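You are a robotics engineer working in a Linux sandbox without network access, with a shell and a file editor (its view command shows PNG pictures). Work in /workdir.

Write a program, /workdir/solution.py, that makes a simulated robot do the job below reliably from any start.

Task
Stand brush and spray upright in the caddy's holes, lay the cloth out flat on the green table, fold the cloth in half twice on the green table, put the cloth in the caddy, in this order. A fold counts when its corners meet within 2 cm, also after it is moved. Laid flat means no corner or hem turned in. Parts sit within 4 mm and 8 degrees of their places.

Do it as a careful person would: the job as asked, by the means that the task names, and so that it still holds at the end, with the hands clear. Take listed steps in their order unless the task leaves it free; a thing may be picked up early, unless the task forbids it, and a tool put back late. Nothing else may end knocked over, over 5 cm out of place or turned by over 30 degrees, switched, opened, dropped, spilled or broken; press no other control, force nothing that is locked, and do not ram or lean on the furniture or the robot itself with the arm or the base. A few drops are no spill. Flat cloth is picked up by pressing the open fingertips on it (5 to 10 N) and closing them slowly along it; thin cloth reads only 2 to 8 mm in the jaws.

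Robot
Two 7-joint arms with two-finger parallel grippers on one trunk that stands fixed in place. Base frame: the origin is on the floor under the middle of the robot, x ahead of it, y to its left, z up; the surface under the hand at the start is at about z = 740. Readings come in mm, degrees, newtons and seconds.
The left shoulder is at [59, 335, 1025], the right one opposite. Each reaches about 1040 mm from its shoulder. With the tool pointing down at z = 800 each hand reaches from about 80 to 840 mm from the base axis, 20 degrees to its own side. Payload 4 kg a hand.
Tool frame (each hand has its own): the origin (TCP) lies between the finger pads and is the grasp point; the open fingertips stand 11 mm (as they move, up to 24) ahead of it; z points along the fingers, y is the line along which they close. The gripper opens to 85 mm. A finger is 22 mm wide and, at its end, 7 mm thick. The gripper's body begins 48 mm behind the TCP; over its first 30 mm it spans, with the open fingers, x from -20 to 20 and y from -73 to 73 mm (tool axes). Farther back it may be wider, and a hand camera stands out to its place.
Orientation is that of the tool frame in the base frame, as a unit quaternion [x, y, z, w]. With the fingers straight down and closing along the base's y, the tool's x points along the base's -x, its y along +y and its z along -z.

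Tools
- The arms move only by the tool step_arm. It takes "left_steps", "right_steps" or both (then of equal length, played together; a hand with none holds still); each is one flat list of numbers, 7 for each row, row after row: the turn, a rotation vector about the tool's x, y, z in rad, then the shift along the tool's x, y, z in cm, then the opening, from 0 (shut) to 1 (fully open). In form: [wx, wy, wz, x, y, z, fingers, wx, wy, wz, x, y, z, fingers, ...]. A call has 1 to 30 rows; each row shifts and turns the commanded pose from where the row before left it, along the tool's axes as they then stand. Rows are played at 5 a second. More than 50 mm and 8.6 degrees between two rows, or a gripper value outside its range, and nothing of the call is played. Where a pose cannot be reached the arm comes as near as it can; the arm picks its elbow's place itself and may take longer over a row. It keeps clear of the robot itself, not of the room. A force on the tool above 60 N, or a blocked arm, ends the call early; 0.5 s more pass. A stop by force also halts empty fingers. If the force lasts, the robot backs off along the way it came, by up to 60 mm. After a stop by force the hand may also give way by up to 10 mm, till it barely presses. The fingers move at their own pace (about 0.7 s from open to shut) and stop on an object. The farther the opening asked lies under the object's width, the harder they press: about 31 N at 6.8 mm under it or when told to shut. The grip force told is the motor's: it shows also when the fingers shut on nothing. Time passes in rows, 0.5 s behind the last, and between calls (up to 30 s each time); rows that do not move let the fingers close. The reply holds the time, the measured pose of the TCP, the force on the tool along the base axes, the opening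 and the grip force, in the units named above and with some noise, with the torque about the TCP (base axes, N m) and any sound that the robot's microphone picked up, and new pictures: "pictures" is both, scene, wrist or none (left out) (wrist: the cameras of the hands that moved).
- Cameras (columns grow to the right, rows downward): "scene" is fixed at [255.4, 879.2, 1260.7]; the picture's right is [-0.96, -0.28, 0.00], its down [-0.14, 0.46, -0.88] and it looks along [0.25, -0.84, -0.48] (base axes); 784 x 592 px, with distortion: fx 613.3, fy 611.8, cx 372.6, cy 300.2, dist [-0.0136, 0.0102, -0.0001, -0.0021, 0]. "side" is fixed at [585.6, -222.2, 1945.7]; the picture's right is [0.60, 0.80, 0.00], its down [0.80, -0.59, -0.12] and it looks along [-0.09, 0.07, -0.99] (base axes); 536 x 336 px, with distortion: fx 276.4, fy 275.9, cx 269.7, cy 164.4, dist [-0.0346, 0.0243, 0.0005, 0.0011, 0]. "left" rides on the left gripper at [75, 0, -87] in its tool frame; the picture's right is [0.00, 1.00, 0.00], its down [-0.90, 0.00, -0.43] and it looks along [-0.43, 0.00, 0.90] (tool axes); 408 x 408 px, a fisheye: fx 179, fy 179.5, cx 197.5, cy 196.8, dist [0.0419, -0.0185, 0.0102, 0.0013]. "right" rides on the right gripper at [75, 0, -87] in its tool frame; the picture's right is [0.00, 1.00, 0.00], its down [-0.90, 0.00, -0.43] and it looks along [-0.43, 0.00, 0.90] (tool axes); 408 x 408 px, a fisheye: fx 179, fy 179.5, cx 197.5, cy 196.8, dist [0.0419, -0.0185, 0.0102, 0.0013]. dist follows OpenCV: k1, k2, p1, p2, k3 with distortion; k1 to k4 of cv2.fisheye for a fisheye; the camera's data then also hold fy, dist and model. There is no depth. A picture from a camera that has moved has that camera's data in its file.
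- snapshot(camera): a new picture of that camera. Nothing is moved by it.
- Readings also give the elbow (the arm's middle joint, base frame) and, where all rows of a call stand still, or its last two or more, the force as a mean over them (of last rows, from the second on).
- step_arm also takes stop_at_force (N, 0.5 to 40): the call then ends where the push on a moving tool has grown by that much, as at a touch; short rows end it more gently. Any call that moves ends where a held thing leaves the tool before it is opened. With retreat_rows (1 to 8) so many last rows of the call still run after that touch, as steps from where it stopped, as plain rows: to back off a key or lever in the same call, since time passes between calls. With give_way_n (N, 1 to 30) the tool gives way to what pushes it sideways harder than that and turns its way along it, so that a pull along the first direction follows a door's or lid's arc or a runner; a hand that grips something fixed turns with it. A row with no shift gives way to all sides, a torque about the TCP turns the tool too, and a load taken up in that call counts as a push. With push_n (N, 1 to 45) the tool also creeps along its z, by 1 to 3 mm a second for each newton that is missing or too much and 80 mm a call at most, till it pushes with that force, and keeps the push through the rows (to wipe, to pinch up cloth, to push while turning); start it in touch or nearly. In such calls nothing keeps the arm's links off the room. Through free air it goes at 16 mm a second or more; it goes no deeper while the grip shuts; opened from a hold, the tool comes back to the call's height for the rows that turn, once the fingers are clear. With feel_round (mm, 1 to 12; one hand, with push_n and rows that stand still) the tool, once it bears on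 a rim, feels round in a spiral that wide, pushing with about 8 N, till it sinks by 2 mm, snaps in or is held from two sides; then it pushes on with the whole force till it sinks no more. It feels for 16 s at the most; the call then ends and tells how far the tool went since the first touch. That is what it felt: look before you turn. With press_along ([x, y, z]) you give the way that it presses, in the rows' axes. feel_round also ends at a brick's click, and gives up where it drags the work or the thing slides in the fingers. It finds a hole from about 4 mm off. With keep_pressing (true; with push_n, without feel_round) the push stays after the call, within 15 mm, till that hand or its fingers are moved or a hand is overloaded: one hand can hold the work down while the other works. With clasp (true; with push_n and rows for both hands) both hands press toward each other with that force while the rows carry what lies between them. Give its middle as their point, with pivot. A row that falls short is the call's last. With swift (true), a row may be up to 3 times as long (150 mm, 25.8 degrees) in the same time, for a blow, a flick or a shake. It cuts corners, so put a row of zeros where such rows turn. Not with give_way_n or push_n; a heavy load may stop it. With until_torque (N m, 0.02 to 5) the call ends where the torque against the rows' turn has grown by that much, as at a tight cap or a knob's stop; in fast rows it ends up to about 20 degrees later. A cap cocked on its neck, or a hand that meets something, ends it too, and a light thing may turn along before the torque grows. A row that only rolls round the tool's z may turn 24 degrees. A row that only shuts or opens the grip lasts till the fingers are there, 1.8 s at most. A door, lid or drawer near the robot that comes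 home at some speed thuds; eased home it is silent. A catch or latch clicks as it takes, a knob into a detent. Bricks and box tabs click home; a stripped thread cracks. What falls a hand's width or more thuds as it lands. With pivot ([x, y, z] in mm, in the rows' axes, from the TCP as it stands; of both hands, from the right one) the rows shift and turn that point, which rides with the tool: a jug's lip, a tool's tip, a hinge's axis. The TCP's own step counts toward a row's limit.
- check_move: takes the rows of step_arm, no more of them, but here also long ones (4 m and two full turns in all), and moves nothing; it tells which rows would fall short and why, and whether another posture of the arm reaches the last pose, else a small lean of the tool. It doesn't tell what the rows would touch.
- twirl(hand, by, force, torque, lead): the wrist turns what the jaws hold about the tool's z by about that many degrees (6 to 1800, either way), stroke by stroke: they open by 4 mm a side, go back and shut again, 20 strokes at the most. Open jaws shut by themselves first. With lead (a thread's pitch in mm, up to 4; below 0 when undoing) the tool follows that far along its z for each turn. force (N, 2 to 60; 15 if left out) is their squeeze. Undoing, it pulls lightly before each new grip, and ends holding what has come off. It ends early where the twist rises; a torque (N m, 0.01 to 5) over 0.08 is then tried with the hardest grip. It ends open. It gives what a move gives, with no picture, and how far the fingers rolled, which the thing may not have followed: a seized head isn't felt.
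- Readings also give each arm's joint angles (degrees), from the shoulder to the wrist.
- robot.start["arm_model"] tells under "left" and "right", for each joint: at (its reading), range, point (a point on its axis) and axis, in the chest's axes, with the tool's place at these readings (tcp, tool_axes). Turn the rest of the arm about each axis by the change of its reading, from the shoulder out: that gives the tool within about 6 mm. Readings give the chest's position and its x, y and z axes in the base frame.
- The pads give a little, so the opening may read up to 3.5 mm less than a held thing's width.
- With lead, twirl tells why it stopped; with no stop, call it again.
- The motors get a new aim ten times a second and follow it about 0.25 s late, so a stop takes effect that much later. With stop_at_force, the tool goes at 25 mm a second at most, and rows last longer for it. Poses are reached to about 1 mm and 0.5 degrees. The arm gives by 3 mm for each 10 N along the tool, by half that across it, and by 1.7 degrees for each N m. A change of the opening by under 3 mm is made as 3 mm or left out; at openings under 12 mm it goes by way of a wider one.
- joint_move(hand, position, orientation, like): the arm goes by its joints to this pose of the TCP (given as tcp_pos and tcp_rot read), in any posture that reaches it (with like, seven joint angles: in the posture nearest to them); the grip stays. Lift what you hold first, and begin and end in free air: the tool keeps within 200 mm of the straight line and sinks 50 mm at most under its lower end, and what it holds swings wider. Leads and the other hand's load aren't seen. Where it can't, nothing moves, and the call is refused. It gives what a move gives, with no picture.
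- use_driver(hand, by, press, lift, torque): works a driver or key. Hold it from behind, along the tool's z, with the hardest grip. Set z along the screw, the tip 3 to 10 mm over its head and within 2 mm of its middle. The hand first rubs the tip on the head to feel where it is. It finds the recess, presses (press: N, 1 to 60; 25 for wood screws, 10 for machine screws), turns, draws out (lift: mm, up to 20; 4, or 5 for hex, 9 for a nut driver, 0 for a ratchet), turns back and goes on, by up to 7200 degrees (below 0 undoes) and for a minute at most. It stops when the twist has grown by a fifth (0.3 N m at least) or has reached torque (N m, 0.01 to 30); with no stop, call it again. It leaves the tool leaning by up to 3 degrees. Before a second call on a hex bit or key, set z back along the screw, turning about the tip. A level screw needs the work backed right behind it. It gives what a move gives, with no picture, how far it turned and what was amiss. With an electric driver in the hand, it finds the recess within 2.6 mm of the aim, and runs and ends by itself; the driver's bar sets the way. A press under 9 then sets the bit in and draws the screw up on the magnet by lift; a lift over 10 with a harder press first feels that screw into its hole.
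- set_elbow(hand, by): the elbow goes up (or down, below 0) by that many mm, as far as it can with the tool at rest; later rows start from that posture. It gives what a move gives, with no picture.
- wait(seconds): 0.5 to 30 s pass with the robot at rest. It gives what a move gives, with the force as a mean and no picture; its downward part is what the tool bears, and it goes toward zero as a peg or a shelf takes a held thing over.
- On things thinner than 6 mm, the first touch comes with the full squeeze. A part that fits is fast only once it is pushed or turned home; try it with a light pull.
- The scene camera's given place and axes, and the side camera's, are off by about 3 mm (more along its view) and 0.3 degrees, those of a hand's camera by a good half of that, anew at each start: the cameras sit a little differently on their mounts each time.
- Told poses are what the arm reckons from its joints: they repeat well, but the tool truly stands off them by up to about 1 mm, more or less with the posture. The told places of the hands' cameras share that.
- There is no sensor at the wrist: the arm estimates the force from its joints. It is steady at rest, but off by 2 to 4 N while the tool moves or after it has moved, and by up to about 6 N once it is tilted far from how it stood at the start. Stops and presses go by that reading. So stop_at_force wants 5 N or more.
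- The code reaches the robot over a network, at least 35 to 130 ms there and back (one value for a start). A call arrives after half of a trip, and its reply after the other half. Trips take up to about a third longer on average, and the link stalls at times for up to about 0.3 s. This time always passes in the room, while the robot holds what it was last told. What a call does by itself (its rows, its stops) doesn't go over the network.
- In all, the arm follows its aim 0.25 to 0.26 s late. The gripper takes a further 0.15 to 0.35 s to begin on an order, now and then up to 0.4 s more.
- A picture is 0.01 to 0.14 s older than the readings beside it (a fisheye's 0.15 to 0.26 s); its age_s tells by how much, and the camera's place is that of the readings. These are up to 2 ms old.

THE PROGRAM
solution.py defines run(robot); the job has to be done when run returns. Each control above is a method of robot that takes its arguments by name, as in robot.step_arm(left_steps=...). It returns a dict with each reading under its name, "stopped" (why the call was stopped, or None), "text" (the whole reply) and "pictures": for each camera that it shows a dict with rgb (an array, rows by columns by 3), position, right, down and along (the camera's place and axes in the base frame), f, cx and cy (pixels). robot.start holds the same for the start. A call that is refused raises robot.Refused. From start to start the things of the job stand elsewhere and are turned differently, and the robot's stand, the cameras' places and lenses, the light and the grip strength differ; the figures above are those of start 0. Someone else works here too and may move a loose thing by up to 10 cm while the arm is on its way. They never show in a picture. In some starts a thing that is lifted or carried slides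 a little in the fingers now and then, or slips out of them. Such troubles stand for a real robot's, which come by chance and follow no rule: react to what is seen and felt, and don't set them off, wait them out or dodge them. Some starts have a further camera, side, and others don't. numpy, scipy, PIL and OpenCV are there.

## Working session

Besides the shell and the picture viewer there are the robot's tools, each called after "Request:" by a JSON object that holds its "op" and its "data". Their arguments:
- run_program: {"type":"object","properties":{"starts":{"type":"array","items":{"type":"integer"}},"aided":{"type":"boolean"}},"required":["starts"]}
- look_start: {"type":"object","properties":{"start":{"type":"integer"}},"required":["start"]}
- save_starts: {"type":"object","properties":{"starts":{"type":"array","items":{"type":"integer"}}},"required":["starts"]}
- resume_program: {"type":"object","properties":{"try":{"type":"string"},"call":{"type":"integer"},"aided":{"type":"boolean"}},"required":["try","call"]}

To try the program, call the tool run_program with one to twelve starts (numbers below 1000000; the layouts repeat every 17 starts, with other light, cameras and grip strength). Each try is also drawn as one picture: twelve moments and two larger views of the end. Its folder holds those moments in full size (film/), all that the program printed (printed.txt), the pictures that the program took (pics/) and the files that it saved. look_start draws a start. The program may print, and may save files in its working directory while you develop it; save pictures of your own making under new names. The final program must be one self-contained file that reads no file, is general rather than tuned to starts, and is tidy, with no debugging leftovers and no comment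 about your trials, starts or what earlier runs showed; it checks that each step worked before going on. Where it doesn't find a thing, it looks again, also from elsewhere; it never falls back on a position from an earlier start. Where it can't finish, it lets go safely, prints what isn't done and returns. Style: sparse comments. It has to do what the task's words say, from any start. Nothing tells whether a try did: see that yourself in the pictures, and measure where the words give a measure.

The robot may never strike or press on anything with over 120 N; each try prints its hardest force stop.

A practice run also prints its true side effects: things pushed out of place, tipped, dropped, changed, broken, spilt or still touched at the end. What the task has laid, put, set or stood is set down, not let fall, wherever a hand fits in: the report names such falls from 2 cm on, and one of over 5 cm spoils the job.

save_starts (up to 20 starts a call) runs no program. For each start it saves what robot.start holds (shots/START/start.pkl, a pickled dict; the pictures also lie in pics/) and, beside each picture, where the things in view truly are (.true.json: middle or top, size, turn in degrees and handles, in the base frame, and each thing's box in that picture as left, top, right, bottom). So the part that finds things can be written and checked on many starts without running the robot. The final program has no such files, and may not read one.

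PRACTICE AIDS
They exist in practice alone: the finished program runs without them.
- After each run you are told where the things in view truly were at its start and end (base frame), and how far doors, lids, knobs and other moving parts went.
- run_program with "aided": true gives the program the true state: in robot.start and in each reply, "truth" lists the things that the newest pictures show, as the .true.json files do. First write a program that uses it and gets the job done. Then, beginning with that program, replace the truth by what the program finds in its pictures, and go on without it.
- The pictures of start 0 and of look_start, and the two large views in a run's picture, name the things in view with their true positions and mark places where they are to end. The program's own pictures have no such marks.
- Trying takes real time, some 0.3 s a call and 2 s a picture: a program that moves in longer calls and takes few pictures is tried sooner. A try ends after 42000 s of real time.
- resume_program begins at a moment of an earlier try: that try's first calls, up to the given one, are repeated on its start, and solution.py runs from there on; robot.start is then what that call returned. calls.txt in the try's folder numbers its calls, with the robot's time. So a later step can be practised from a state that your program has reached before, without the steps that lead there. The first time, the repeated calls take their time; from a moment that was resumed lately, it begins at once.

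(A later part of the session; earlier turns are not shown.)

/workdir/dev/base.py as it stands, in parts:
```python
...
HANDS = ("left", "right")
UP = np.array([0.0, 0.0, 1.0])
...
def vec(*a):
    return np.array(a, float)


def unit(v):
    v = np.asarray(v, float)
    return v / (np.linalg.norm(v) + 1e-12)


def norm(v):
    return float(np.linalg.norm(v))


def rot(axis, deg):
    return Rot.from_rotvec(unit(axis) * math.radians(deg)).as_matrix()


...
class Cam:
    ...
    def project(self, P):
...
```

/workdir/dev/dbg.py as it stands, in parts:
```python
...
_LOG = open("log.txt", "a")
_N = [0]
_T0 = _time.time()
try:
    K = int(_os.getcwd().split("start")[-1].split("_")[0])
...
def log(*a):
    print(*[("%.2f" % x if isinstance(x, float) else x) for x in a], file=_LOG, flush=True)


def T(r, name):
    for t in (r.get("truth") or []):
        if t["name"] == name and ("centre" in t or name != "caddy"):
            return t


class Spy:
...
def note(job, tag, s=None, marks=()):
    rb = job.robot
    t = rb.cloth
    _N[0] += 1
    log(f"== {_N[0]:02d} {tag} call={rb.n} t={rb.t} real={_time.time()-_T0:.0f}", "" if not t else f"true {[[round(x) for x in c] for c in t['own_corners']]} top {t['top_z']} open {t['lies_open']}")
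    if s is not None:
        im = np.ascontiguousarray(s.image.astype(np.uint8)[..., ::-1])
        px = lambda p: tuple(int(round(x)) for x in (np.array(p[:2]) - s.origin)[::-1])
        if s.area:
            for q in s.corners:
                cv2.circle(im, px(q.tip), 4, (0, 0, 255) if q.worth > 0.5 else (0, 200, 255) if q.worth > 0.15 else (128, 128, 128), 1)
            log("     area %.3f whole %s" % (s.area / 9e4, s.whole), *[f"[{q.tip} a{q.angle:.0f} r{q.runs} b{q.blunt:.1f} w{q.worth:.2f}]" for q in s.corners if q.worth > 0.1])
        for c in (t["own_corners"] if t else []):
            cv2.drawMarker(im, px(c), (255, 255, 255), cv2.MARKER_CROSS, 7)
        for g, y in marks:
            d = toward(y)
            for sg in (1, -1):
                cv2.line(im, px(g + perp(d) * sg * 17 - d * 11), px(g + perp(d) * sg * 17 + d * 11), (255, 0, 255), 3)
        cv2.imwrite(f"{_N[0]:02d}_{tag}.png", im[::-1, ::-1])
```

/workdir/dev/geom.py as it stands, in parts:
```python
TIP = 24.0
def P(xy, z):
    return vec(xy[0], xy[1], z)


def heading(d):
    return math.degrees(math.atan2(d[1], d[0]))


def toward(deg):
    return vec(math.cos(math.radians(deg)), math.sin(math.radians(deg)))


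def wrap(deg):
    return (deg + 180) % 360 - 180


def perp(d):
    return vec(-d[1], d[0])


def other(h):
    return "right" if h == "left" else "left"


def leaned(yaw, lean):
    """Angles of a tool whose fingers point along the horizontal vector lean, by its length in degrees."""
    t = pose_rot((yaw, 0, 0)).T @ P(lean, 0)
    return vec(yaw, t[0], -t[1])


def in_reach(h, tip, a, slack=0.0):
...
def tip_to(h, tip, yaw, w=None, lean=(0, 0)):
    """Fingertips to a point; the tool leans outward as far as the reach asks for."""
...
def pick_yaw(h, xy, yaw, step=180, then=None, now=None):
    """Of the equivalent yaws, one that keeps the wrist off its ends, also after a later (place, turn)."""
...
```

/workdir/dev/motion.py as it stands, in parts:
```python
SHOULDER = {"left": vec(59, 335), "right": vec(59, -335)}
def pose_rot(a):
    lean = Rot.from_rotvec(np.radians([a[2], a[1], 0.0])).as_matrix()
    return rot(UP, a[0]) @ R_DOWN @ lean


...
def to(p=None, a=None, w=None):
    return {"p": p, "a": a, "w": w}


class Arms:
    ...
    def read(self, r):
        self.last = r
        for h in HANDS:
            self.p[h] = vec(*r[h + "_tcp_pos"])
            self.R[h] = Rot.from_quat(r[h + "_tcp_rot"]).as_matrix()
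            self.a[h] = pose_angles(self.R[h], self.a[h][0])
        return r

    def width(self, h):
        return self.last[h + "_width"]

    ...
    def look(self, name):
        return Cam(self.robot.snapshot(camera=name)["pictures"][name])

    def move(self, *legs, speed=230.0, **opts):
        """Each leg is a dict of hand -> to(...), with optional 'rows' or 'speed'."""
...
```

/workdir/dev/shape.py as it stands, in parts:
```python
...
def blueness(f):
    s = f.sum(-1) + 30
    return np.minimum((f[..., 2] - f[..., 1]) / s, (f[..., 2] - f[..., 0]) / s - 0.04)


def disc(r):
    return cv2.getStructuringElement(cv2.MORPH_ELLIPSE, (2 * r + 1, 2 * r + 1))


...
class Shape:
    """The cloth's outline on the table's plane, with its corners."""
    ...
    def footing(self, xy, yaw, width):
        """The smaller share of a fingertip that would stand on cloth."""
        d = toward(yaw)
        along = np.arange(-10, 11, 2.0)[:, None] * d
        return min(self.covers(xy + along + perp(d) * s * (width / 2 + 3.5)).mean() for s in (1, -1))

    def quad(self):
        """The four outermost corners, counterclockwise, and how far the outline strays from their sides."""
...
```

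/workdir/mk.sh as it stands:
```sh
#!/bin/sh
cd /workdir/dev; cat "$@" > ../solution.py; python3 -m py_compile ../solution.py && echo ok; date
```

```bash
cd /workdir; cp dev/cloth.py dev/cloth_v1.py; cat > dev/cloth.py <<'E'


SIDE = 300.0
PINCH = 40.0
OUT = {"left": 1, "right": -1}
INWARD = {"left": 270, "right": 90}


class Trouble(Exception):
    pass


def lowest_points(cam, top, floor):
    """Rays to the lowest tips of the cloth that hangs from top, with their heights."""
    side = perp(unit((top - cam.p)[:2]))
    S, Z = np.meshgrid(np.arange(-140.0, 140), np.arange(top[2] - 40, floor - 40, -1))
    pts = np.concatenate([top[:2] + S[..., None] * side, Z[..., None]], -1)
    uv = cam.project(pts).astype(np.float32)
    f = cv2.GaussianBlur(cv2.remap(cam.rgb, uv[..., 0], uv[..., 1], cv2.INTER_LINEAR).astype(np.float32), (0, 0), 1.2)
    blue = (blueness(f) > 0.055) & (f[..., 1] - f[..., 0] > 0.4 * (f[..., 2] - f[..., 0])) & (f[..., 2] > 45)
    n, labels, stats, _ = cv2.connectedComponentsWithStats(cv2.morphologyEx(blue.astype(np.uint8), cv2.MORPH_OPEN, disc(1)))
    if n < 2 or stats[1:, 4].max() < 500:
        return []
    mask = labels == 1 + np.argmax(stats[1:, 4])
    depth = np.where(mask.any(0), len(mask) - 1 - np.argmax(mask[::-1], 0), -1)
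    tips = []
    for c in np.argsort(-depth, kind="stable"):
        near = np.arange(max(0, c - 20), min(len(depth), c + 21))
        if depth[c] >= max(depth[near].max(), depth.max() - 45) and all(abs(c - k) > 20 for k, _ in tips):
            tips.append((c, pts[depth[c], int(near[depth[near] >= depth[c] - 3].mean())]))
    SHOW.append((f, mask, [(c, depth[c]) for c, _ in tips]))
    return [p for _, p in tips]


def meet(p, u, q, v):
    """The point nearest to two lines, and by how much they miss each other."""
    s, t = np.linalg.lstsq(np.array([u, -v]).T, q - p, rcond=None)[0]
    return (p + s * u + q + t * v) / 2, norm(p + s * u - q - t * v)


class ClothWork:
    def tip(self, h):
        return self.p[h] + TIP * self.R[h][:, 2]

    def park(self, h):
        at = vec(400, self.mid + OUT[h] * 330, self.z + 290)
        return to(at, vec(pick_yaw(h, at, 180 + OUT[h] * 60, now=self.a[h][0]), 0, 0))

    def shape(self, h):
        return Shape(self.look(h), self.box, self.z + 1.5)

    def view(self, h, xy, height=380, yaw=None, also=None):
        """Look straight down on a place with one hand's camera."""
        yaw = pick_yaw(h, xy, 180 + OUT[h] * 50 if yaw is None else yaw, now=self.a[h][0])
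        at = P(xy + toward(yaw) * (75 + 0.07 * height), self.z + height - 87 - TIP)
        legs = [{h: tip_to(h, at, yaw, 85), **(also or {})}]
        low = [k for k in legs[0] if self.p[k][2] < self.z + 70]
        if low:
            legs.insert(0, {k: to(P(self.p[k], self.z + 90)) for k in low})
        self.move(*legs)
        return self.shape(h)

    def pinch(self, grips, width=PINCH):
        """Press the open fingertips on the cloth and close them along it."""
        legs = [{h: tip_to(h, P(g, self.z + 65), yaw, width) for h, (g, yaw) in grips.items()}]
        for h in HANDS:
            if h not in grips and not self.holds(h):
                legs[0][h] = self.park(h)
        low = [h for h in legs[0] if self.tip(h)[2] < self.z + 50]
        if low:
            legs.insert(0, {h: to(P(self.p[h], self.z + 65 + TIP)) for h in low})
        self.move(*legs, {**{h: to(P(g, self.z + TIP + 4), (yaw, 0, 0)) for h, (g, yaw) in grips.items()}, "speed": 160})
        steps = [width, *np.linspace(width, 7, round(width / 9) + 1)]
        self.move(*[{h: to(w=w) for h in grips} for w in steps], push_n=7)
        self.move({h: to(self.p[h] + UP * 3.5) for h in grips}, {h: to(w=0) for h in grips})
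        return all(self.holds(h) for h in grips)

    def holds(self, h):
        return self.w[h] == 0 and self.width(h) > 0.5

    def let_go(self, hands, width=30):
        self.move({h: to(w=width) for h in hands}, {"rows": 1},
                  {h: to(self.p[h] + UP * 60) for h in hands}, speed=150)

    def corner_grip(self, s, q):
        yaw = heading(q.inward)
        for depth in range(28, 60, 2):
            g = q.tip + q.inward * depth
            if s.footing(g, yaw, PINCH) > 0.7:
                break
        return g, yaw

    def both(self, centre, angle, span, z, yaws):
        """Leg that holds the two grips level, the left one toward angle."""
        return {h: tip_to(h, P(centre + OUT[h] * toward(angle) * span / 2, z), yaws[h]) for h in HANDS}

    def reach_in(self, h, point, aim, back, w=None):
        """Pose of a nearly level hand, camera below, that stands back from a point."""
        a = leaned(INWARD[h] + OUT[h] * aim, toward(INWARD[h] + OUT[h] * aim) * 70)
        return to(point - back * pose_rot(a)[:, 2], a, w)

    def sight_tip(self, f, top, guess):
        """Find the lowest corner of the hanging cloth from two sides."""
        views = []
        for aim in (-12, 28):
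            self.move({f: self.reach_in(f, guess + UP * 45, aim, 105, 85)})
            cam = self.look(f)
            tips = lowest_points(cam, top, self.z)
            if not tips:
                return None
            views.append([(cam.p, unit(p - cam.p)) for p in tips])
            guess = P(top, max(tips[0][2], self.z + 70))
        found = [meet(*a, *b) for a in views[0] for b in views[1]]
        log("   tips", *["%s %.1f" % (p, miss) for p, miss in found])
        found = [(p[2] + 3 * miss + 0.1 * norm((p - top)[:2]), p) for p, miss in found
                 if miss < 12 and norm((p - top)[:2]) < 130 and p[2] > self.z + 45]
        return min(found, key=lambda x: x[0])[1] if found else None

    def catch_corner(self, h):
        """Let the cloth hang from hand h and take its lowest corner with the other hand."""
        f = other(h)
        top = vec(570, self.mid + (25 if h == "left" else -15), self.z + 500)
        here, guess = self.tip(h), P(top, self.z + 130)
        legs = [{h: tip_to(h, top, INWARD[h]), f: self.reach_in(f, guess + UP * 45, -12, 105, 85)}]
        if here[2] < self.z + 300:
            legs.insert(0, {h: tip_to(h, P((here + top) / 2, self.z + 330), (self.a[h][0] + INWARD[h]) / 2),
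                            f: to(vec(500, self.mid + OUT[f] * 260, self.z + 250), (INWARD[f], 0, 0), 85)})
        self.move(*legs)
        for _ in range(3):
            if not self.holds(h):
                return False
            tip = self.sight_tip(f, top, guess)
            note(self, "hang")
            if tip is None:
                continue
            guess = P(top, tip[2])
            grip = tip + unit(top - tip) * 27
            self.move({f: self.reach_in(f, grip, 28, 70)}, {f: self.reach_in(f, grip, 28, 0), "speed": 120}, {f: to(w=0)})
            if self.holds(f):
                return True
            self.move({f: to(w=85)}, {f: self.reach_in(f, grip, 28, 105)})
        return False

    def stretch(self, centre, most, z, yaws):
        self.move(self.both(centre, 90, most, z, yaws), stop_at_force=5, speed=25)
        return norm(self.tip("left") - self.tip("right"))

    def draw_down(self, start, end, span, drop, yaws):
        """Lay the cloth that hangs from both hands by drawing it along the table."""
        path = ((0.2, drop - 10), (0.55, drop * 0.62), (0.85, 50), (1, 5))
        self.move(*[self.both(start + (end - start) * t, 90, span, self.z + z, yaws) for t, z in path], speed=200)

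    def lay_tent(self, h):
        """From a point in hand h and the corner below it: lay the cloth down doubled, so that a side corner shows."""
        f = other(h)
        span = norm(self.tip(h) - self.p[f])
        start, end, z = vec(660, self.mid + 10), vec(max(345, self.near + 60), self.mid + 10), self.z + 290
        mid = (self.tip(h) + self.tip(f)) / 2
        legs = []
        for t in (1 / 3, 2 / 3):
            c, d = mid + (P(start, z) - mid) * t, rot((1, 0, 0), -OUT[h] * 90 * t) @ UP * (span - 35) / 2
            aim = INWARD[f] + OUT[f] * 28 * (1 - t)
            legs.append({h: tip_to(h, c + d, INWARD[h]), f: tip_to(f, c - d, aim, lean=toward(aim) * 70 * (1 - t))})
        self.move(*legs, self.both(start, 90, span - 25, z, INWARD))
        if not all(self.holds(k) for k in HANDS):
            return False
        got = self.stretch(start, span + 20, z, INWARD)
        log("   tent span %.0f got %.0f" % (span, got))
        self.draw_down(start, end, got - 4, 265, INWARD)
        return self.holds(f)

    def lay_flat(self, bodies, way):
        """Lift two neighbouring corners, pull the hem between them taut and lay the cloth out."""
        x0, x1 = (self.near + 35, self.near + 400) if way > 0 else (690, max(330, self.near + 60))
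        start, end = vec(x0, self.mid), vec(x1, self.mid)
        l, r = self.tip("left"), self.tip("right")
        centre, swing, span = (l + r)[:2] / 2, wrap(90 - heading(l - r)), norm(l - r)
        turn = self.turns(bodies, 90 - swing, way)
        legs = []
        for t, lift in ((0.05, 0.25), (0.35, 0.7), (0.7, 0.95), (1, 1)):
            yaws = {h: self.a[h][0] + turn[h] * t for h in HANDS}
            legs.append(self.both(centre + (start - centre) * t, 90 - swing * (1 - t), span + (SIDE - 70 - span) * min(1, 2 * t),
                                  self.z + 310 * lift, yaws))
        self.move(*legs)
        if all(self.holds(h) for h in HANDS):
            span = self.stretch(start, SIDE - 20, self.z + 310, yaws)
            log("   hem span %.0f" % span)
            self.draw_down(start, end, span - 6, 285, yaws)

    def turns(self, bodies, line, way):
        """Turn of each hand after which the cloth trails from it inward and against the way of laying."""
        swing = wrap(90 - line)
        return {h: swing + wrap(INWARD[h] - OUT[h] * 45 * way - bodies[h] - swing) for h in HANDS}

    def spread(self, s, corners):
        """Pinch the given corners, of which a hand may hold one already, and lay the cloth out by them."""
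        grips = {h: self.corner_grip(s, q) for h, q in corners.items()}
        note(self, "spread", s, grips.values())
        at = {h: grips[h][0] if h in grips else self.tip(h)[:2] for h in HANDS}
        bodies = {h: grips[h][1] if h in grips else self.a[h][0] for h in HANDS}
        line = heading(at["left"] - at["right"])
        way = 1 if perp(toward(line)) @ sum(q.inward for q in corners.values()) > 0 else -1
        turn = self.turns(bodies, line, way)
        for h, (g, body) in grips.items():
            later = vec(self.near + 100 if way > 0 else 500, self.mid + OUT[h] * 125)
            grips[h] = (g, pick_yaw(h, g, body, then=(later, turn[h])))
        if not self.pinch(grips):
            missed = [h for h in grips if not self.holds(h)]
            self.move({h: to(self.p[h] + UP * 12) for h in missed}, {h: to(w=PINCH + 10) for h in missed})
            if not self.pinch({h: (grips[h][0] + corners[h].inward * 6, grips[h][1]) for h in missed}, PINCH + 10):
                return
        self.lay_flat(bodies, way)

    def is_flat(self, s):
        if not s.area or not s.whole:
            return False
        pts, stray = s.quad()
        sides = np.linalg.norm(pts - np.roll(pts, 1, 0), axis=1)
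        log("   flat? area %.3f stray %.1f" % (s.area / SIDE ** 2, stray), sides)
        return s.area > 0.93 * SIDE ** 2 and stray < 12 and sides.min() > SIDE - 20

    def free_edge(self, s):
        """Two sound corners with a whole hem between them, by the hand that is to take each."""
        best = None
        for p in s.corners:
            for q in s.corners:
                d = q.tip - p.tip
                if min(p.worth, q.worth) < 0.5 or not SIDE - 28 < norm(d) < SIDE + 10:
                    continue
                if p.sides[0] @ unit(d) < 0.95 or q.sides[1] @ unit(d) > -0.95 or abs(unit(d)[1]) < 0.5:
                    continue
                worth = p.worth * q.worth + 0.5 * abs(unit(d)[1])
                if best is None or worth > best[0]:
                    best = (worth, dict(zip(HANDS, (q, p) if d[1] > 0 else (p, q))))
        return best and best[1]

    def put_down(self):
        """Lower whatever is held to the table and let it go."""
        hands = [h for h in HANDS if self.w[h] == 0]
        high = [h for h in hands if self.holds(h) and self.tip(h)[2] > self.z + 30]
        if high:
            self.move({h: tip_to(h, vec(self.near + 250, self.mid + OUT[h] * 110, self.z + 25), self.a[h][0]) for h in high})
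        if hands:
            self.let_go(hands)

    def survey(self, at=None):
        at = vec(self.near + 260, self.mid) if at is None else at
        h = "left" if at[1] > -40 else "right"
        s = self.view(h, at, also={other(h): self.park(other(h))})
        if s.area and not s.whole:
            s = self.view(h, s.centre, 430)
        return s

    def on_table(self, g, margin=30):
        return self.near + margin < g[0] < self.far - margin and self.right + margin < g[1] < self.left - margin

    def first_grip(self, s):
        best = None
        for q in s.corners:
            g, body = self.corner_grip(s, q)
            for h in HANDS:
                if self.on_table(g) and in_reach(h, P(g, self.z), (0, 0, 0)):
                    worth = (q.worth + 0.1 * q.seen + norm(q.tip - s.centre) / 500 - norm(g - SHOULDER[h]) / 3000
                             - 0.5 * sum(norm(g - m) < 25 for m in self.tried))
                    if best is None or worth > best[0]:
                        best = (worth, h, g, body)
        if best is None:
            raise Trouble("no part of the cloth can be reached")
        _, h, g, body = best
        self.tried.append(g)
        note(self, "first", s, [(g, body)])
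        return h if self.pinch({h: (g, pick_yaw(h, g, body, now=INWARD[h]))}) else None

    def neighbour(self, s, h):
        """A sound corner one hem away from the corner that hand h holds."""
        here, best = self.tip(h)[:2], None
        for q in s.corners:
            d = here - q.tip
            along = max(e @ unit(d) for e in q.sides)
            if q.worth > 0.3 and SIDE - 65 < norm(d) < SIDE + 5 and along > 0.9 and (best is None or q.worth > best.worth):
                best = q
        return best

    def unfold(self, h):
        """With some of the cloth in hand h, work toward two neighbouring corners and lay it out by them."""
        for _ in range(3):
            f = other(h)
            if not self.catch_corner(h):
                return
            if norm(self.tip(h) - self.p[f]) > 290:
                if not self.lay_tent(h):
                    return
                self.let_go([h])
                s = self.view(h, vec(self.tip(f)[0] + 130, self.mid), 330)
                q = self.neighbour(s, f) if s.area else None
                if q:
                    return self.spread(s, {h: q})
                note(self, "tent", s)
            else:
                self.move({h: to(w=40)}, {"rows": 1}, {h: self.park(h)})
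            h = f

    def flatten(self, at, rounds=5):
        self.tried, relays = [], 0
        for k in range(rounds + 1):
            s = self.survey(at)
            at = None
            if not s.area:
                raise Trouble("the cloth is not to be seen")
            if self.is_flat(s):
                note(self, "flat", s)
                return s
            if k == rounds or self.robot.t > 170:
                break
            corners = self.free_edge(s) if relays < 2 else None
            relays = relays + 1 if corners else 0
            if corners:
                self.spread(s, corners)
            else:
                h = self.first_grip(s)
                if h:
                    self.unfold(h)
            self.put_down()
        note(self, "last", s)
        raise Trouble("the cloth does not lie flat")
E
python3 - <<'E'
s=open('/workdir/dev/dbg.py').read()
s=s.replace("_N = [0]\n","_N = [0]\nSHOW = []\n")
s=s.replace("    if s is not None:\n","""    if SHOW:
        ims = []
        for f, m, tips in SHOW:
            im = np.ascontiguousarray(f.astype(np.uint8)[..., ::-1])
            cv2.drawContours(im, cv2.findContours(m.astype(np.uint8), cv2.RETR_EXTERNAL, cv2.CHAIN_APPROX_NONE)[0], -1, (0, 255, 255), 1)
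            for c in tips:
                cv2.circle(im, (int(c[0]), int(c[1])), 5, (0, 0, 255), 1)
            ims.append(im)
        cv2.imwrite(f"{_N[0]:02d}_{tag}.png", np.hstack(ims))
        SHOW.clear()
    if s is not None:
""")
open('/workdir/dev/dbg.py','w').write(s)
E
cat > dev/t6.py <<'E'


class Job(Arms, ClothWork):
    def __init__(self, robot):
        super().__init__(robot)
        tb = TABLE or T(robot.start, "green table")["top"]
        self.z = 740.0
        self.near, self.far, self.right, self.left = tb[0] - 345, tb[0] + 345, tb[1] - 440, tb[1] + 440
        self.box = (self.near - 40, self.far, self.right, self.left + 40)
        self.mid = max(0, tb[1] - 183 + 215)

    def fold1(self, s, variant, tilt):
        pts, _ = s.quad()
        far = sorted(pts, key=lambda p: p[0])
        src = dict(zip(HANDS, sorted(far[2:], key=lambda p: -p[1])))
        dst = dict(zip(HANDS, sorted(far[:2], key=lambda p: -p[1])))
        u = unit(sum(dst[h] - src[h] for h in HANDS))
        grips, ends = {}, {}
        for h in HANDS:
            v = unit(src[other(h)] - src[h])
            if variant == 0:
                a, c, back, body = 23, 23, 45, heading(u + v)
            elif variant == 1:
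                a, c, back, body = 27, 14, 42, heading(v)
            else:
                a, c, back, body = 13, 27, 32, heading(u)
            g = src[h] + u * a + v * c
            ends[h] = dst[h] - u * back + v * c
            grips[h] = (g, pick_yaw(h, g, body, then=(ends[h], 0)))
        note(self, "fold1", s, grips.values())
        if not self.pinch(grips):
            log("pinch failed")
        legs = []
        for t, z, k in ((0.1, 45, 0), (0.4, 105, 0.2), (0.6, 105, 0.6), (0.9, 45, 1), (1, 7 + tilt / 6, 1)):
            legs.append({h: tip_to(h, P(grips[h][0] + (ends[h] - grips[h][0]) * t, self.z + z), grips[h][1], lean=-u * tilt * k) for h in HANDS})
        self.move(*legs, speed=140)
        self.robot.snapshot(camera="scene"); self.robot.snapshot(camera="left")
        note(self, "held")
        self.move({h: to(w=30) for h in HANDS}, {"rows": 1}, {h: to(self.p[h] - self.R[h][:, 2] * 40 + UP * 20) for h in HANDS}, speed=100)
        s = self.survey(sum(dst.values()) / 2 - u * 75)
        note(self, "folded1", s)
        c = np.array(self.robot.cloth["own_corners"])[:, :2]
        log("FOLD1 variant", variant, "tilt", tilt, *[f"{h} {[np.round([(p - dst[h]) @ u, (p - dst[h]) @ unit(dst[other(h)] - dst[h])]).tolist() for p in c if norm(p - dst[h]) < 100]}" for h in HANDS])
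        return s

    def fold2(self, s, variant):
        pts, _ = s.quad()
        by = sorted(pts, key=lambda p: -p[1])
        src, dst = (by[0] + by[1]) / 2, (by[2] + by[3]) / 2
        u, h = unit(dst - src), "left"
        yaw = pick_yaw(h, src, heading(perp(u)), then=(dst, 0))
        if variant == 0:
            g, back = src + u * 29, 45
            note(self, "fold2", s, [(g, yaw)])
            self.pinch({h: (g, yaw)})
        elif variant == 1:
            yaw = pick_yaw(h, src, heading(u), then=(dst, 0))
            g, back = src + u * 13, 32
            note(self, "fold2", s, [(g, yaw)])
            self.pinch({h: (g, yaw)})
        else:
            W, inner = (52, 44) if variant == 2 else (44, 32)
            pose = lambda w, dz=0: to(P(src + u * (inner - w / 2), self.z + TIP + dz), leaned(yaw, u * math.degrees(math.atan(2.8 / (w + 7)))), w)
            def at(w, z):
                t = pose(w)
                tip = P(src + u * (inner - w / 2), z)
                return to(tip - TIP * pose_rot(t["a"])[:, 2], t["a"], w)
            note(self, "fold2", s, [(src + u * (inner - W / 2), yaw)])
            self.move({h: at(W, self.z + 60)}, {h: at(W, self.z + 4), "speed": 150})
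            z = self.tip(h)[2]
            self.move({h: at(W, z), "rows": 2}, *[{h: at(w, z)} for w in np.linspace(W, 10, 5)[1:]], push_n=7)
            self.look(h)
            self.move({h: to(self.p[h] + UP * 3.5)}, {h: to(w=0)})
            g, back = self.tip(h)[:2], inner
        end = dst - u * back
        path = [{h: tip_to(h, P(g + (end - g) * t, self.z + z), yaw)} for t, z in ((0.1, 45), (0.4, 105), (0.6, 105), (0.9, 50), (1, 14))]
        self.move(*path[:2], speed=140)
        self.robot.snapshot(camera="scene"); self.look(h)
        note(self, "lifted")
        self.move(*path[2:], speed=140)
        self.look(h)
        self.let_go([h])
        s = self.survey(dst - u * 75)
        note(self, "folded2", s)
        log("FOLD2 variant", variant)


TABLE = None


def run(robot):
    robot = Spy(robot)
    job = Job(robot)
    i = [2, 4, 5, 6, 7, 8, 10, 13, 14, 16, 19, 21].index(K)
    try:
        s = job.flatten(vec(*robot.cloth["centre"][:2]), 3)
        s = job.fold1(s, i % 3, (i // 3 % 2) * 45)
        job.fold2(s, i % 4)
    except Trouble as e:
        log("TROUBLE", e)
    log("end real", _time.time() - _T0)
E
./mk.sh base.py motion.py geom.py shape.py cloth.py dbg.py t6.py
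```

```text
ok
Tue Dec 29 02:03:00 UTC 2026
```

```bash
cd /workdir; sed -i 's/aim, 105, 85/aim, 125, 85/; s/-12, 105, 85/-12, 125, 85/; s/grip, 28, 105/grip, 28, 125/' dev/cloth.py; cat > dev/mock.py <<'E'
"""Kinematic stand-in for the robot, to catch coding errors and unreachable poses before a real try."""
import pickle, sys, os, math, numpy as np, cv2
from scipy.spatial.transform import Rotation as Rot
HANDS = ("left", "right")


class Arm:
    def __init__(s, m):
        s.m = {k: np.array(v, float) for k, v in m.items()}
        s.q = s.m["at"].copy()

    def fk(s, q):
        R, t, pts, axs = np.eye(3), np.array([0, 0, 1024.7]), [], []
        for i in range(7):
            p, a = s.m["point"][i], s.m["axis"][i]
            pts.append(R @ p + t); axs.append(R @ a)
            Ri = Rot.from_rotvec(a / np.linalg.norm(a) * math.radians(q[i] - s.m["at"][i])).as_matrix()
            t = t + R @ (p - Ri @ p); R = R @ Ri
        return R @ s.m["tcp"] + t, R @ s.m["tool_axes"].T, np.array(pts), np.array(axs)

    def go(s, p, R):
        for it in range(40):
            P, Q, pts, axs = s.fk(s.q)
            e = np.r_[p - P, 300 * Rot.from_matrix(R @ Q.T).as_rotvec()]
            if np.abs(e).max() < 0.3: break
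            J = np.r_[np.cross(axs, P - pts).T, 300 * axs.T]
            lo, hi = s.m["range"].T
            free = np.where(np.minimum(s.q - lo, hi - s.q) < 8, 0.1, 1.0)
            Jw = J * free
            dq = free * (Jw.T @ np.linalg.solve(Jw @ Jw.T + 30 * np.eye(6), e))
            s.q = np.clip(s.q + np.degrees(dq) / max(1, np.abs(np.degrees(dq)).max() / 6), lo, hi)
        s.pts = np.array([pts[1], pts[3], pts[5], P - 60 * Q[:, 2]])
        return np.linalg.norm(e[:3]), np.degrees(np.linalg.norm(e[3:]) / 300)


def gap(a, b):
    t = np.linspace(0, 1, 15)[:, None]
    A = np.concatenate([a[i] + (a[i + 1] - a[i]) * t for i in range(3)]); B = np.concatenate([b[i] + (b[i + 1] - b[i]) * t for i in range(3)])
    return np.linalg.norm(A[:, None] - B, axis=2).min() - 92


class Mock:
    class Refused(Exception): pass

    def __init__(s, k, Cam, script):
        s.start = pickle.load(open(f"/workdir/shots/{k}/start.pkl", "rb"))
        s.Cam, s.script, s.t, s.n = Cam, script, 0, 0
        s.arm = {h: Arm(s.start["arm_model"][h]) for h in HANDS}
        s.p = {h: np.array(s.start[h + "_tcp_pos"], float) for h in HANDS}
        s.R = {h: Rot.from_quat(s.start[h + "_tcp_rot"]).as_matrix() for h in HANDS}
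        s.w = {h: 85.0 for h in HANDS}
        for h in HANDS: s.arm[h].go(s.p[h], s.R[h])
        s.truth = None

    def reply(s, text=""):
        r = {"time": round(s.t, 1), "stopped": None, "text": text, "pictures": {}, "truth": s.truth}
        for h in HANDS:
            r.update({h + "_tcp_pos": s.p[h].round(1).tolist(), h + "_tcp_rot": Rot.from_matrix(s.R[h]).as_quat().tolist(), h + "_force": [0, 0, 0], h + "_torque": [0, 0, 0],
                      h + "_width": round(max(s.w[h], s.script.held(s, h)), 1), h + "_grasp_force": 20, h + "_joint angles": s.arm[h].q.tolist()})
        return r

    def step_arm(s, left_steps=None, right_steps=None, **o):
        rows = {h: np.reshape(x, (-1, 7)) for h, x in zip(HANDS, (left_steps, right_steps)) if x is not None}
        n = {len(x) for x in rows.values()}
        assert len(n) == 1 and 1 <= max(n) <= 30
        text = []
        for i in range(max(n)):
            for h, x in rows.items():
                k = 3 if o.get("swift") else 1
                assert np.linalg.norm(x[i, 3:6]) <= 5 * k and np.linalg.norm(x[i, :3]) <= math.radians(8.6 * k) and 0 <= x[i, 6] <= 1, (h, i, x[i])
                s.p[h] = s.p[h] + s.R[h] @ x[i, 3:6] * 10
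                s.R[h] = s.R[h] @ Rot.from_rotvec(x[i, :3]).as_matrix()
                s.w[h] = x[i, 6] * 85
                e = s.arm[h].go(s.p[h], s.R[h])
                if e[0] > 2 or e[1] > 1: text.append(f"MOCK {h} row {i} short {e[0]:.0f} mm {e[1]:.0f} deg")
            g = gap(s.arm["left"].pts, s.arm["right"].pts)
            if g < 25: text.append(f"MOCK row {i} arms gap {g:.0f}")
        s.t += max(n) * 0.2 + 0.6
        return s.reply("\n".join(text[:1] + text[1:][-1:]))

    def wait(s, seconds):
        s.t += seconds
        return s.reply()

    def snapshot(s, camera):
        pic = dict(s.start["pictures"][camera])
        if camera in HANDS:
            R = s.R[camera]
            pic.update(position=s.p[camera] + R @ [75, 0, -87], right=R @ [0, 1, 0], down=R @ [-0.9, 0, -0.43], along=R @ [-0.43, 0, 0.9])
            cam = s.Cam(pic)
            im = np.full((408, 408, 3), (150, 185, 155), np.uint8)
            for poly, colour in s.script.polys(s, cam):
                poly = np.array(poly, float)
                pts = np.concatenate([a + (b - a) * np.linspace(0, 1, 30)[:, None] for a, b in zip(poly, np.roll(poly, -1, 0))])
                cv2.fillPoly(im, [np.round(cam.project(pts) * 16).astype(np.int32)], colour, cv2.LINE_AA, 4)
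            pic["rgb"] = im
        r = s.reply(); r["pictures"] = {camera: pic}
        return r
E
cat > dev/mock6.py <<'E'
import sys, os, glob, json, shutil
sys.path[:0] = ["/workdir/dev", "/workdir"]
k = int(sys.argv[1])
d = f"/tmp/mock_start{k}"; shutil.rmtree(d, ignore_errors=True); os.makedirs(d); os.chdir(d)
from mock import *
import solution as S
things = [t for f in glob.glob(f'/workdir/shots/{k}/pics/*.true.json') for t in json.load(open(f))['things']]
c = [t for t in things if t["name"] == "cloth"][0]["centre"]
BLUE = (55, 140, 210)


class Script:
    n = 0
    def held(s, m, h): return 2.2
    def polys(s, m, cam):
        hold = [h for h in HANDS if m.w[h] == 0]
        if hold and m.p[hold[0]][2] > 1100:
            top = m.p[hold[0]] + 24 * m.R[hold[0]][:, 2]
            side = np.r_[S.perp(S.unit((top - cam.p)[:2])), 0]
            tip = top + [20, -15, -390]
            return [([top, tip + side * 60 + [0, 0, 70], tip, tip - side * 60 + [0, 0, 70]], BLUE)]
        if hold and m.p[hold[0]][2] > 800 or cam.p[2] < 900: return []
        if hold:
            p = m.p[hold[0]].copy(); p[2] = 741; sg = 1 if hold[0] == "right" else -1
            return [([p + [0, -25 * sg, 0], p + [230, 168 * sg, 0], p + [60, 370 * sg, 0]], BLUE)]
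        s.n += 1
        x, y = 540, 20
        if s.n == 1: P = [(c[0] + a, c[1] + b) for a, b in ((90, 0), (30, 60), (-80, 50), (-70, -40), (30, -60))]
        elif s.n == 2: P = [(x + a * 150, y + b * 150) for a, b in ((1, 1), (1, -1), (-1, -1), (-1, 1))]
        else: P = [(x - 75 + a * 75, y + b * 150) for a, b in ((1, 1), (1, -1), (-1, -1), (-1, 1))]
        return [([(*p, 741) for p in P], BLUE)]


m = Mock(k, S.Cam, Script()); m.start["truth"] = m.truth = things
S.run(m)
print(open("log.txt").read())
E
./mk.sh base.py motion.py geom.py shape.py cloth.py dbg.py t6.py; python3 dev/mock6.py 4 | sed 's/F\[0, 0, 0\] //g; s/g20 //g' | cut -c1-260
```

```text
ok
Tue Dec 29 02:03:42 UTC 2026
  #1 t=2.2  | l [547.3, 325.8, 1033.0] w85.0 j[-9, 26, -15, 76, 7, 79, 124] | r [400.0, -330.0, 1030.0] w85.0 j[-31, 8, -35, 102, 5, 71, 115] 
   flat? area 0.165 stray 43.2 [ 92.2 165.5  85.4 111.8]
== 01 first call=2 t=2.2 real=0 true [[551, 153, 741], [495, 221, 741], [380, 277, 741], [525, 204, 772]] top 815.0 open 0.19
     area 0.165 whole True [[412.6 207. ] a109 r[109, 93] b0.4 w0.22] [[572.9 247.9] a90 r[89, 89] b1.0 w0.99] [[401.3 298.5] a89 r[97, 117] b1.3 w1.00]
  #3 t=6.6  | l [482.6, 301.4, 925.3] w61.3 j[15, 23, 16, 102, -7, 56, -9] | r [400.0, -330.0, 1030.0] w85.0 j[-31, 8, -35, 102, 5, 71, 115] 
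  #4 t=11.0  | l [424.6, 279.6, 768.0] w40.0 j[33, 39, 35, 122, -44, 32, -105] | r [400.0, -330.0, 1030.0] w85.0 j[-31, 8, -35, 102, 5, 71, 115] 
  #5 t=12.8 {'push_n': 7} | l [424.6, 279.6, 768.0] w7.0 j[33, 39, 35, 122, -44, 32, -105] 
  #6 t=13.8  | l [424.6, 279.6, 771.5] w2.2 j[33, 39, 36, 122, -44, 32, -106] 
  #7 t=18.4  | l [476.5, 188.7, 1001.9] w2.2 j[51, 24, 48, 91, -19, 73, -123] | r [471.4, -280.0, 1001.4] w85.0 j[-3, 18, -13, 94, 4, 68, -41] 
  #8 t=22.8  | l [562.6, 29.4, 1262.4] w2.2 j[44, 30, 40, 32, -26, 101, -112] | r [594.4, -89.9, 957.7] w85.0 j[-17, 59, -26, 71, -47, 78, -57] 
  #9 t=23.6  | r [594.4, -89.9, 957.8] w85.0 j[-17, 59, -26, 71, -47, 78, -57] 
  #11 t=25.4  | r [514.9, -78.7, 932.8] w85.0 j[-28, 47, -37, 130, -118, 43, 5] 
   tips [590.   10.1 851.4] 0.7
== 02 hang call=12 t=25.4 real=1 true [[551, 153, 741], [495, 221, 741], [380, 277, 741], [525, 204, 772]] top 815.0 open 0.19
  #13 t=27.2  | r [588.6, 11.1, 878.3] w2.2 j[-11, 58, -34, 115, -129, 40, 9] 
  #14 t=30.2  | l [660.0, 178.8, 1054.0] w2.2 j[24, 49, 38, 34, -28, 102, -94] | r [660.0, -158.7, 1054.0] w2.2 j[17, 48, 5, 30, -4, 101, -105] 
  #15 t=31.8 {'stop_at_force': 5} | l [660.0, 201.2, 1054.0] w2.2 j[23, 48, 38, 36, -28, 101, -91] | r [660.0, -181.2, 1054.0] w2.2 j[15, 47, 5, 33, -4, 100, -102] 
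   tent span 362 got 382
  #16 t=34.8  | l [345.0, 199.2, 769.0] w2.2 j[43, 34, 25, 132, -40, 21, -74] | r [345.0, -179.2, 769.0] w2.2 j[29, 33, 2, 130, -3, 18, -114] 
  #17 t=36.2  | l [345.0, 199.2, 829.0] w30.0 j[53, 25, 37, 129, -28, 33, -84] 
  #18 t=38.2  | l [412.0, -75.2, 983.0] w85.0 j[65, 35, 30, 72, -18, 77, -86] 
== 03 spread call=19 t=38.2 real=1 true [[551, 153, 741], [495, 221, 741], [380, 277, 741], [525, 204, 772]] top 815.0 open 0.19
     area 0.447 whole True [[575.9 -11.1] a90 r[269, 305] b1.3 w0.99]
  #20 t=40.8  | l [548.0, -8.7, 768.0] w40.0 j[41, 55, 14, 73, -14, 54, -21] 
  #21 t=42.6 {'push_n': 7} | l [548.0, -8.7, 768.0] w7.0 j[41, 55, 14, 73, -14, 54, -21] 
  #22 t=43.6  | l [548.0, -8.7, 771.5] w2.2 j[42, 55, 14, 73, -14, 54, -21] 
  #23 t=46.4  | l [275.0, 115.0, 1074.0] w2.2 j[68, -1, 23, 103, 1, 79, -90] | r [275.0, -115.0, 1074.0] w2.2 j[38, 0, -7, 102, 0, 79, -90] 
  #24 t=48.0 {'stop_at_force': 5} | l [275.0, 140.0, 1074.0] w2.2 j[67, -4, 24, 105, 2, 79, -88] | r [275.0, -140.0, 1074.0] w2.2 j[36, -3, -5, 104, 0, 79, -86] 
   hem span 280
  #25 t=51.6  | l [640.0, 137.0, 769.0] w2.2 j[30, 58, 26, 68, -26, 59, -47] | r [640.0, -137.0, 769.0] w2.2 j[19, 57, 2, 68, -2, 56, -62] 
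  #26 t=53.0  | l [640.0, 137.0, 829.0] w30.0 j[31, 54, 27, 66, -24, 66, -48] | r [640.0, -137.0, 829.0] w30.0 j[19, 52, 2, 65, -2, 63, -62] 
  #27 t=55.2  | l [434.7, -77.8, 1033.0] w85.0 j[63, 37, 32, 61, -19, 87, -85] | r [400.0, -330.0, 1030.0] w30.0 j[7, 6, 8, 104, -1, 71, -59] 
  #29 t=56.2  | l [472.2, -60.7, 1083.0] w85.0 j[56, 39, 33, 47, -20, 98, -83] 
   flat? area 0.508 stray 1.5 [301.7 151.9 302.3 152.5]
== 04 spread call=30 t=56.2 real=2 true [[551, 153, 741], [495, 221, 741], [380, 277, 741], [525, 204, 772]] top 815.0 open 0.19
     area 0.508 whole True [[ 389.  -130.7] a90 r[153, 309] b2.2 w0.97] [[ 540.9 -131.2] a89 r[309, 153] b1.4 w1.00] [[541.  171.1] a90 r[153, 309] b1.0 w1.00] [[388.5 171. ] a88 r[305, 157] b2.1 w0.98]
  #31 t=58.8  | l [521.2, 151.2, 768.0] w40.0 j[37, 47, 25, 97, -27, 42, -44] | r [521.2, -111.3, 768.0] w40.0 j[25, 46, 0, 93, 0, 41, -71] 
  #32 t=60.6 {'push_n': 7} | l [521.2, 151.2, 768.0] w7.0 j[37, 47, 25, 97, -27, 42, -44] | r [521.2, -111.3, 768.0] w7.0 j[25, 46, 0, 93, 0, 41, -71] 
  #33 t=61.6  | l [521.2, 151.2, 771.5] w2.2 j[37, 46, 25, 97, -27, 43, -44] | r [521.2, -111.3, 771.5] w2.2 j[25, 46, 0, 93, 0, 41, -71] 
  #34 t=64.4  | l [275.0, 115.0, 1074.0] w2.2 j[74, -2, 28, 103, 1, 79, -90] | r [275.0, -115.0, 1074.0] w2.2 j[39, 0, -6, 102, 0, 79, -90] 
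  #35 t=66.0 {'stop_at_force': 5} | l [275.0, 140.0, 1074.0] w2.2 j[73, -4, 29, 105, 2, 79, -89] | r [275.0, -140.0, 1074.0] w2.2 j[37, -3, -4, 104, 0, 79, -86] 
   hem span 280
  #36 t=69.6  | l [640.0, 137.0, 769.0] w2.2 j[32, 59, 30, 68, -30, 60, -45] | r [640.0, -137.0, 769.0] w2.2 j[20, 57, 3, 68, -3, 56, -61] 
  #37 t=71.0  | l [640.0, 137.0, 829.0] w30.0 j[33, 54, 31, 66, -28, 66, -46] | r [640.0, -137.0, 829.0] w30.0 j[20, 52, 3, 65, -3, 63, -62] 
  #38 t=73.2  | l [434.7, -77.8, 1033.0] w85.0 j[65, 37, 37, 61, -22, 88, -83] | r [400.0, -330.0, 1030.0] w30.0 j[8, 6, 9, 104, -1, 71, -59] 
   flat? area 0.506 stray 1.4 [300.9 151.1 301.7 149.8]
== 05 spread call=39 t=73.2 real=2 true [[551, 153, 741], [495, 221, 741], [380, 277, 741], [525, 204, 772]] top 815.0 open 0.19
     area 0.506 whole True [[ 388.7 -130.3] a89 r[157, 305] b1.3 w1.00] [[ 539.9 -131.2] a89 r[305, 157] b1.4 w0.99] [[539.5 170.5] a91 r[153, 309] b0.3 w0.98] [[389.7 170.5] a91 r[309, 157] b1.0 w0.99]
  #40 t=77.0  | l [409.3, 150.5, 768.0] w40.0 j[34, 37, 9, 117, -12, 27, 31] | r [408.9, -110.8, 768.0] w40.0 j[24, 39, -12, 113, 15, 29, -2] 
  #41 t=78.8 {'push_n': 7} | l [409.3, 150.5, 768.0] w7.0 j[34, 37, 9, 117, -12, 27, 31] | r [408.9, -110.8, 768.0] w7.0 j[24, 39, -12, 113, 15, 29, -2] 
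  #42 t=79.8  | l [409.3, 150.5, 771.5] w2.2 j[34, 37, 9, 117, -12, 27, 30] | r [408.9, -110.8, 771.5] w2.2 j[24, 39, -12, 113, 15, 30, -2] 
  #43 t=82.6  | l [686.4, 116.2, 1073.7] w2.2 j[23, 47, 15, 32, -12, 93, 30] | r [686.4, -116.3, 1073.7] w2.2 j[15, 47, -15, 31, 12, 93, 22] 
  #44 t=84.2 {'stop_at_force': 5} | l [686.4, 141.2, 1073.7] w2.2 j[21, 45, 15, 35, -12, 92, 33] | r [686.4, -141.1, 1073.7] w2.2 j[12, 46, -15, 34, 12, 92, 24] 
   hem span 280
  #45 t=87.4  | l [330.0, 137.0, 769.0] w2.2 j[42, 33, 9, 128, -14, 19, 24] | r [330.0, -137.0, 769.0] w2.2 j[28, 34, -10, 128, 17, 20, -7] 
  #46 t=88.8  | l [330.0, 137.0, 829.0] w30.0 j[46, 24, 13, 126, -11, 31, 21] | r [330.0, -137.0, 829.0] w30.0 j[23, 25, -16, 125, 13, 31, -4] 
  #47 t=91.8  | l [565.3, 77.8, 1033.0] w85.0 j[24, 37, -4, 57, 3, 86, 102] | r [400.0, -330.0, 1030.0] w30.0 j[-27, 8, -30, 103, 4, 71, 116] 
   flat? area 0.507 stray 1.2 [300.9 150.7 301.3 151.2]
== 06 last call=48 t=91.8 real=2 true [[551, 153, 741], [495, 221, 741], [380, 277, 741], [525, 204, 772]] top 815.0 open 0.19
     area 0.507 whole True [[ 390.2 -130.6] a91 r[157, 305] b0.7 w0.98] [[ 540.9 -130.2] a89 r[305, 157] b1.1 w1.00] [[540.9 171.1] a90 r[153, 309] b1.6 w0.99] [[389.7 170.3] a92 r[309, 153] b0.5 w0.97]
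TROUBLE the cloth does not lie flat
end real 2.31
```

```bash
cd /workdir; python3 - <<'E'
s=open('dev/cloth.py').read()
a=s.index("    def view(self"); b=s.index("        legs = [{h: tip_to(h, at, yaw, 85)")
s=s[:a]+'''    def view(self, h, xy, height=420, yaw=180, also=None):
        """Look straight down on a place with one hand's camera."""
        at = P(xy + toward(yaw) * 80, self.z + height - 87 - TIP)
'''+s[b:]
s=s.replace("s = self.view(h, s.centre, 430)","s = self.view(h, s.centre, 460)")
s=s.replace("s = self.view(h, vec(self.tip(f)[0] + 130, self.mid), 330)","s = self.view(h, vec(self.tip(f)[0] + 150, self.mid + OUT[h] * 20), 330, 180 + OUT[h] * 45)")
open('dev/cloth.py','w').write(s)
E
./mk.sh base.py motion.py geom.py shape.py cloth.py dbg.py t6.py; for k in 4 5 6 7; do python3 dev/mock6.py $k | sed 's/F\[0, 0, 0\] //g; s/g20 //g' | grep "MOCK\|FOLD\|TROUB\|rror\|end real"| cut -c1-300; done
```

```text
ok
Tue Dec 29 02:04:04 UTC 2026
FOLD1 variant 1 tilt 0 left [] right []
FOLD2 variant 1
end real 1.99
FOLD1 variant 2 tilt 0 left [[-64.0, 73.0], [28.0, 76.0], [-16.0, 43.0]] right []
FOLD2 variant 2
end real 2.01
  #31 t=63.8  | l [417.8, 148.0, 771.5] w2.2 j[21, 64, -44, 145, -56, -87, -36] | r [418.0, -108.0, 771.5] w2.2 j[14, 81, -69, 140, -60, -111, -19] MOCK left row 12 short 12 mm 1 deg MOCK left row 14 short 7 mm 1 deg
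  #34 t=65.4  | l [389.5, 148.0, 819.8] w30.0 j[15, 74, -75, 145, -73, -111, -27] | r [389.7, -108.0, 819.8] w30.0 j[18, 74, -75, 143, -73, -111, -24] MOCK left row 0 short 4 mm 1 deg MOCK left row 4 short 15 mm 4 deg
  #35 t=67.8  | l [384.9, 20.0, 1073.0] w85.0 j[6, 56, -107, 77, -121, -112, 86] | r [400.0, -330.0, 1030.0] w30.0 j[-46, 63, -121, 102, -126, -111, 49] MOCK left row 0 short 4 mm 1 deg
FOLD1 variant 0 tilt 45 left [[-36.0, -51.0]] right []
FOLD2 variant 3
end real 2.07
  #30 t=61.0  | l [415.2, 157.0, 771.5] w2.2 j[10, 80, -64, 145, 123, 110, -69] | r [412.2, -117.0, 771.4] w2.2 j[101, 72, 65, 145, 27, -37, -11] MOCK left row 12 short 3 mm 0 deg MOCK left row 14 short 10 mm 2 deg
  #33 t=62.6  | l [386.9, 157.0, 819.8] w30.0 j[14, 75, -77, 145, 107, 114, -73] | r [383.9, -117.0, 819.7] w30.0 j[98, 48, 50, 145, -14, -25, 38] MOCK left row 0 short 10 mm 2 deg MOCK right row 4 short 23 mm 2 deg
  #34 t=66.0  | l [383.7, 20.0, 1073.0] w85.0 j[7, 58, -110, 77, 61, 114, -96] | r [400.0, -330.0, 1030.0] w30.0 j[-25, 78, -145, 94, -125, -117, 175] MOCK right row 0 short 16 mm 2 deg MOCK right row 13 short 142 mm 40 deg
FOLD1 variant 1 tilt 45 left [] right []
  #36 t=68.4  | l [465.2, 142.0, 768.0] w40.0 j[-12, 101, -111, 105, 96, 113, -89] | r [400.0, -330.0, 1030.0] w30.0 j[-25, 78, -145, 94, -125, -117, 175] MOCK right row 0 short 142 mm 40 deg MOCK right row 8 short 142 mm 40 deg
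  #45 t=80.4  | l [399.9, 330.0, 1030.0] w30.0 j[-44, 65, -124, 102, 55, 114, -133] | r [385.1, -56.0, 1073.0] w85.0 j[-5, 41, -88, 81, -139, -96, 101] MOCK right row 0 short 107 mm 31 deg MOCK right row 3 short 23 mm 7 deg
FOLD2 variant 0
end real 2.65
```

```bash
cd /workdir; sed -i 's/x0, x1 = (self.near + 35, self.near + 400) if way > 0 else (690, max(330, self.near + 60))/x0, x1 = (max(300, self.near + 20), 675) if way > 0 else (700, 385)/' dev/cloth.py; sed -i 's/(i \/\/ 3 % 2) \* 45/(i \/\/ 3 % 2) * 28/' dev/t6.py; ./mk.sh base.py motion.py geom.py shape.py cloth.py dbg.py t6.py; for k in 6 7; do python3 dev/mock6.py $k | sed 's/F\[0, 0, 0\] //g; s/g20 //g' | grep "MOCK\|FOLD\|TROUB\|rror\|end real"| cut -c1-300; done
```

```text
ok
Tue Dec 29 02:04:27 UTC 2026
FOLD1 variant 0 tilt 28 left [[-36.0, -51.0]] right []
FOLD2 variant 3
end real 2.34
FOLD1 variant 1 tilt 28 left [] right []
FOLD2 variant 0
end real 2.22
```

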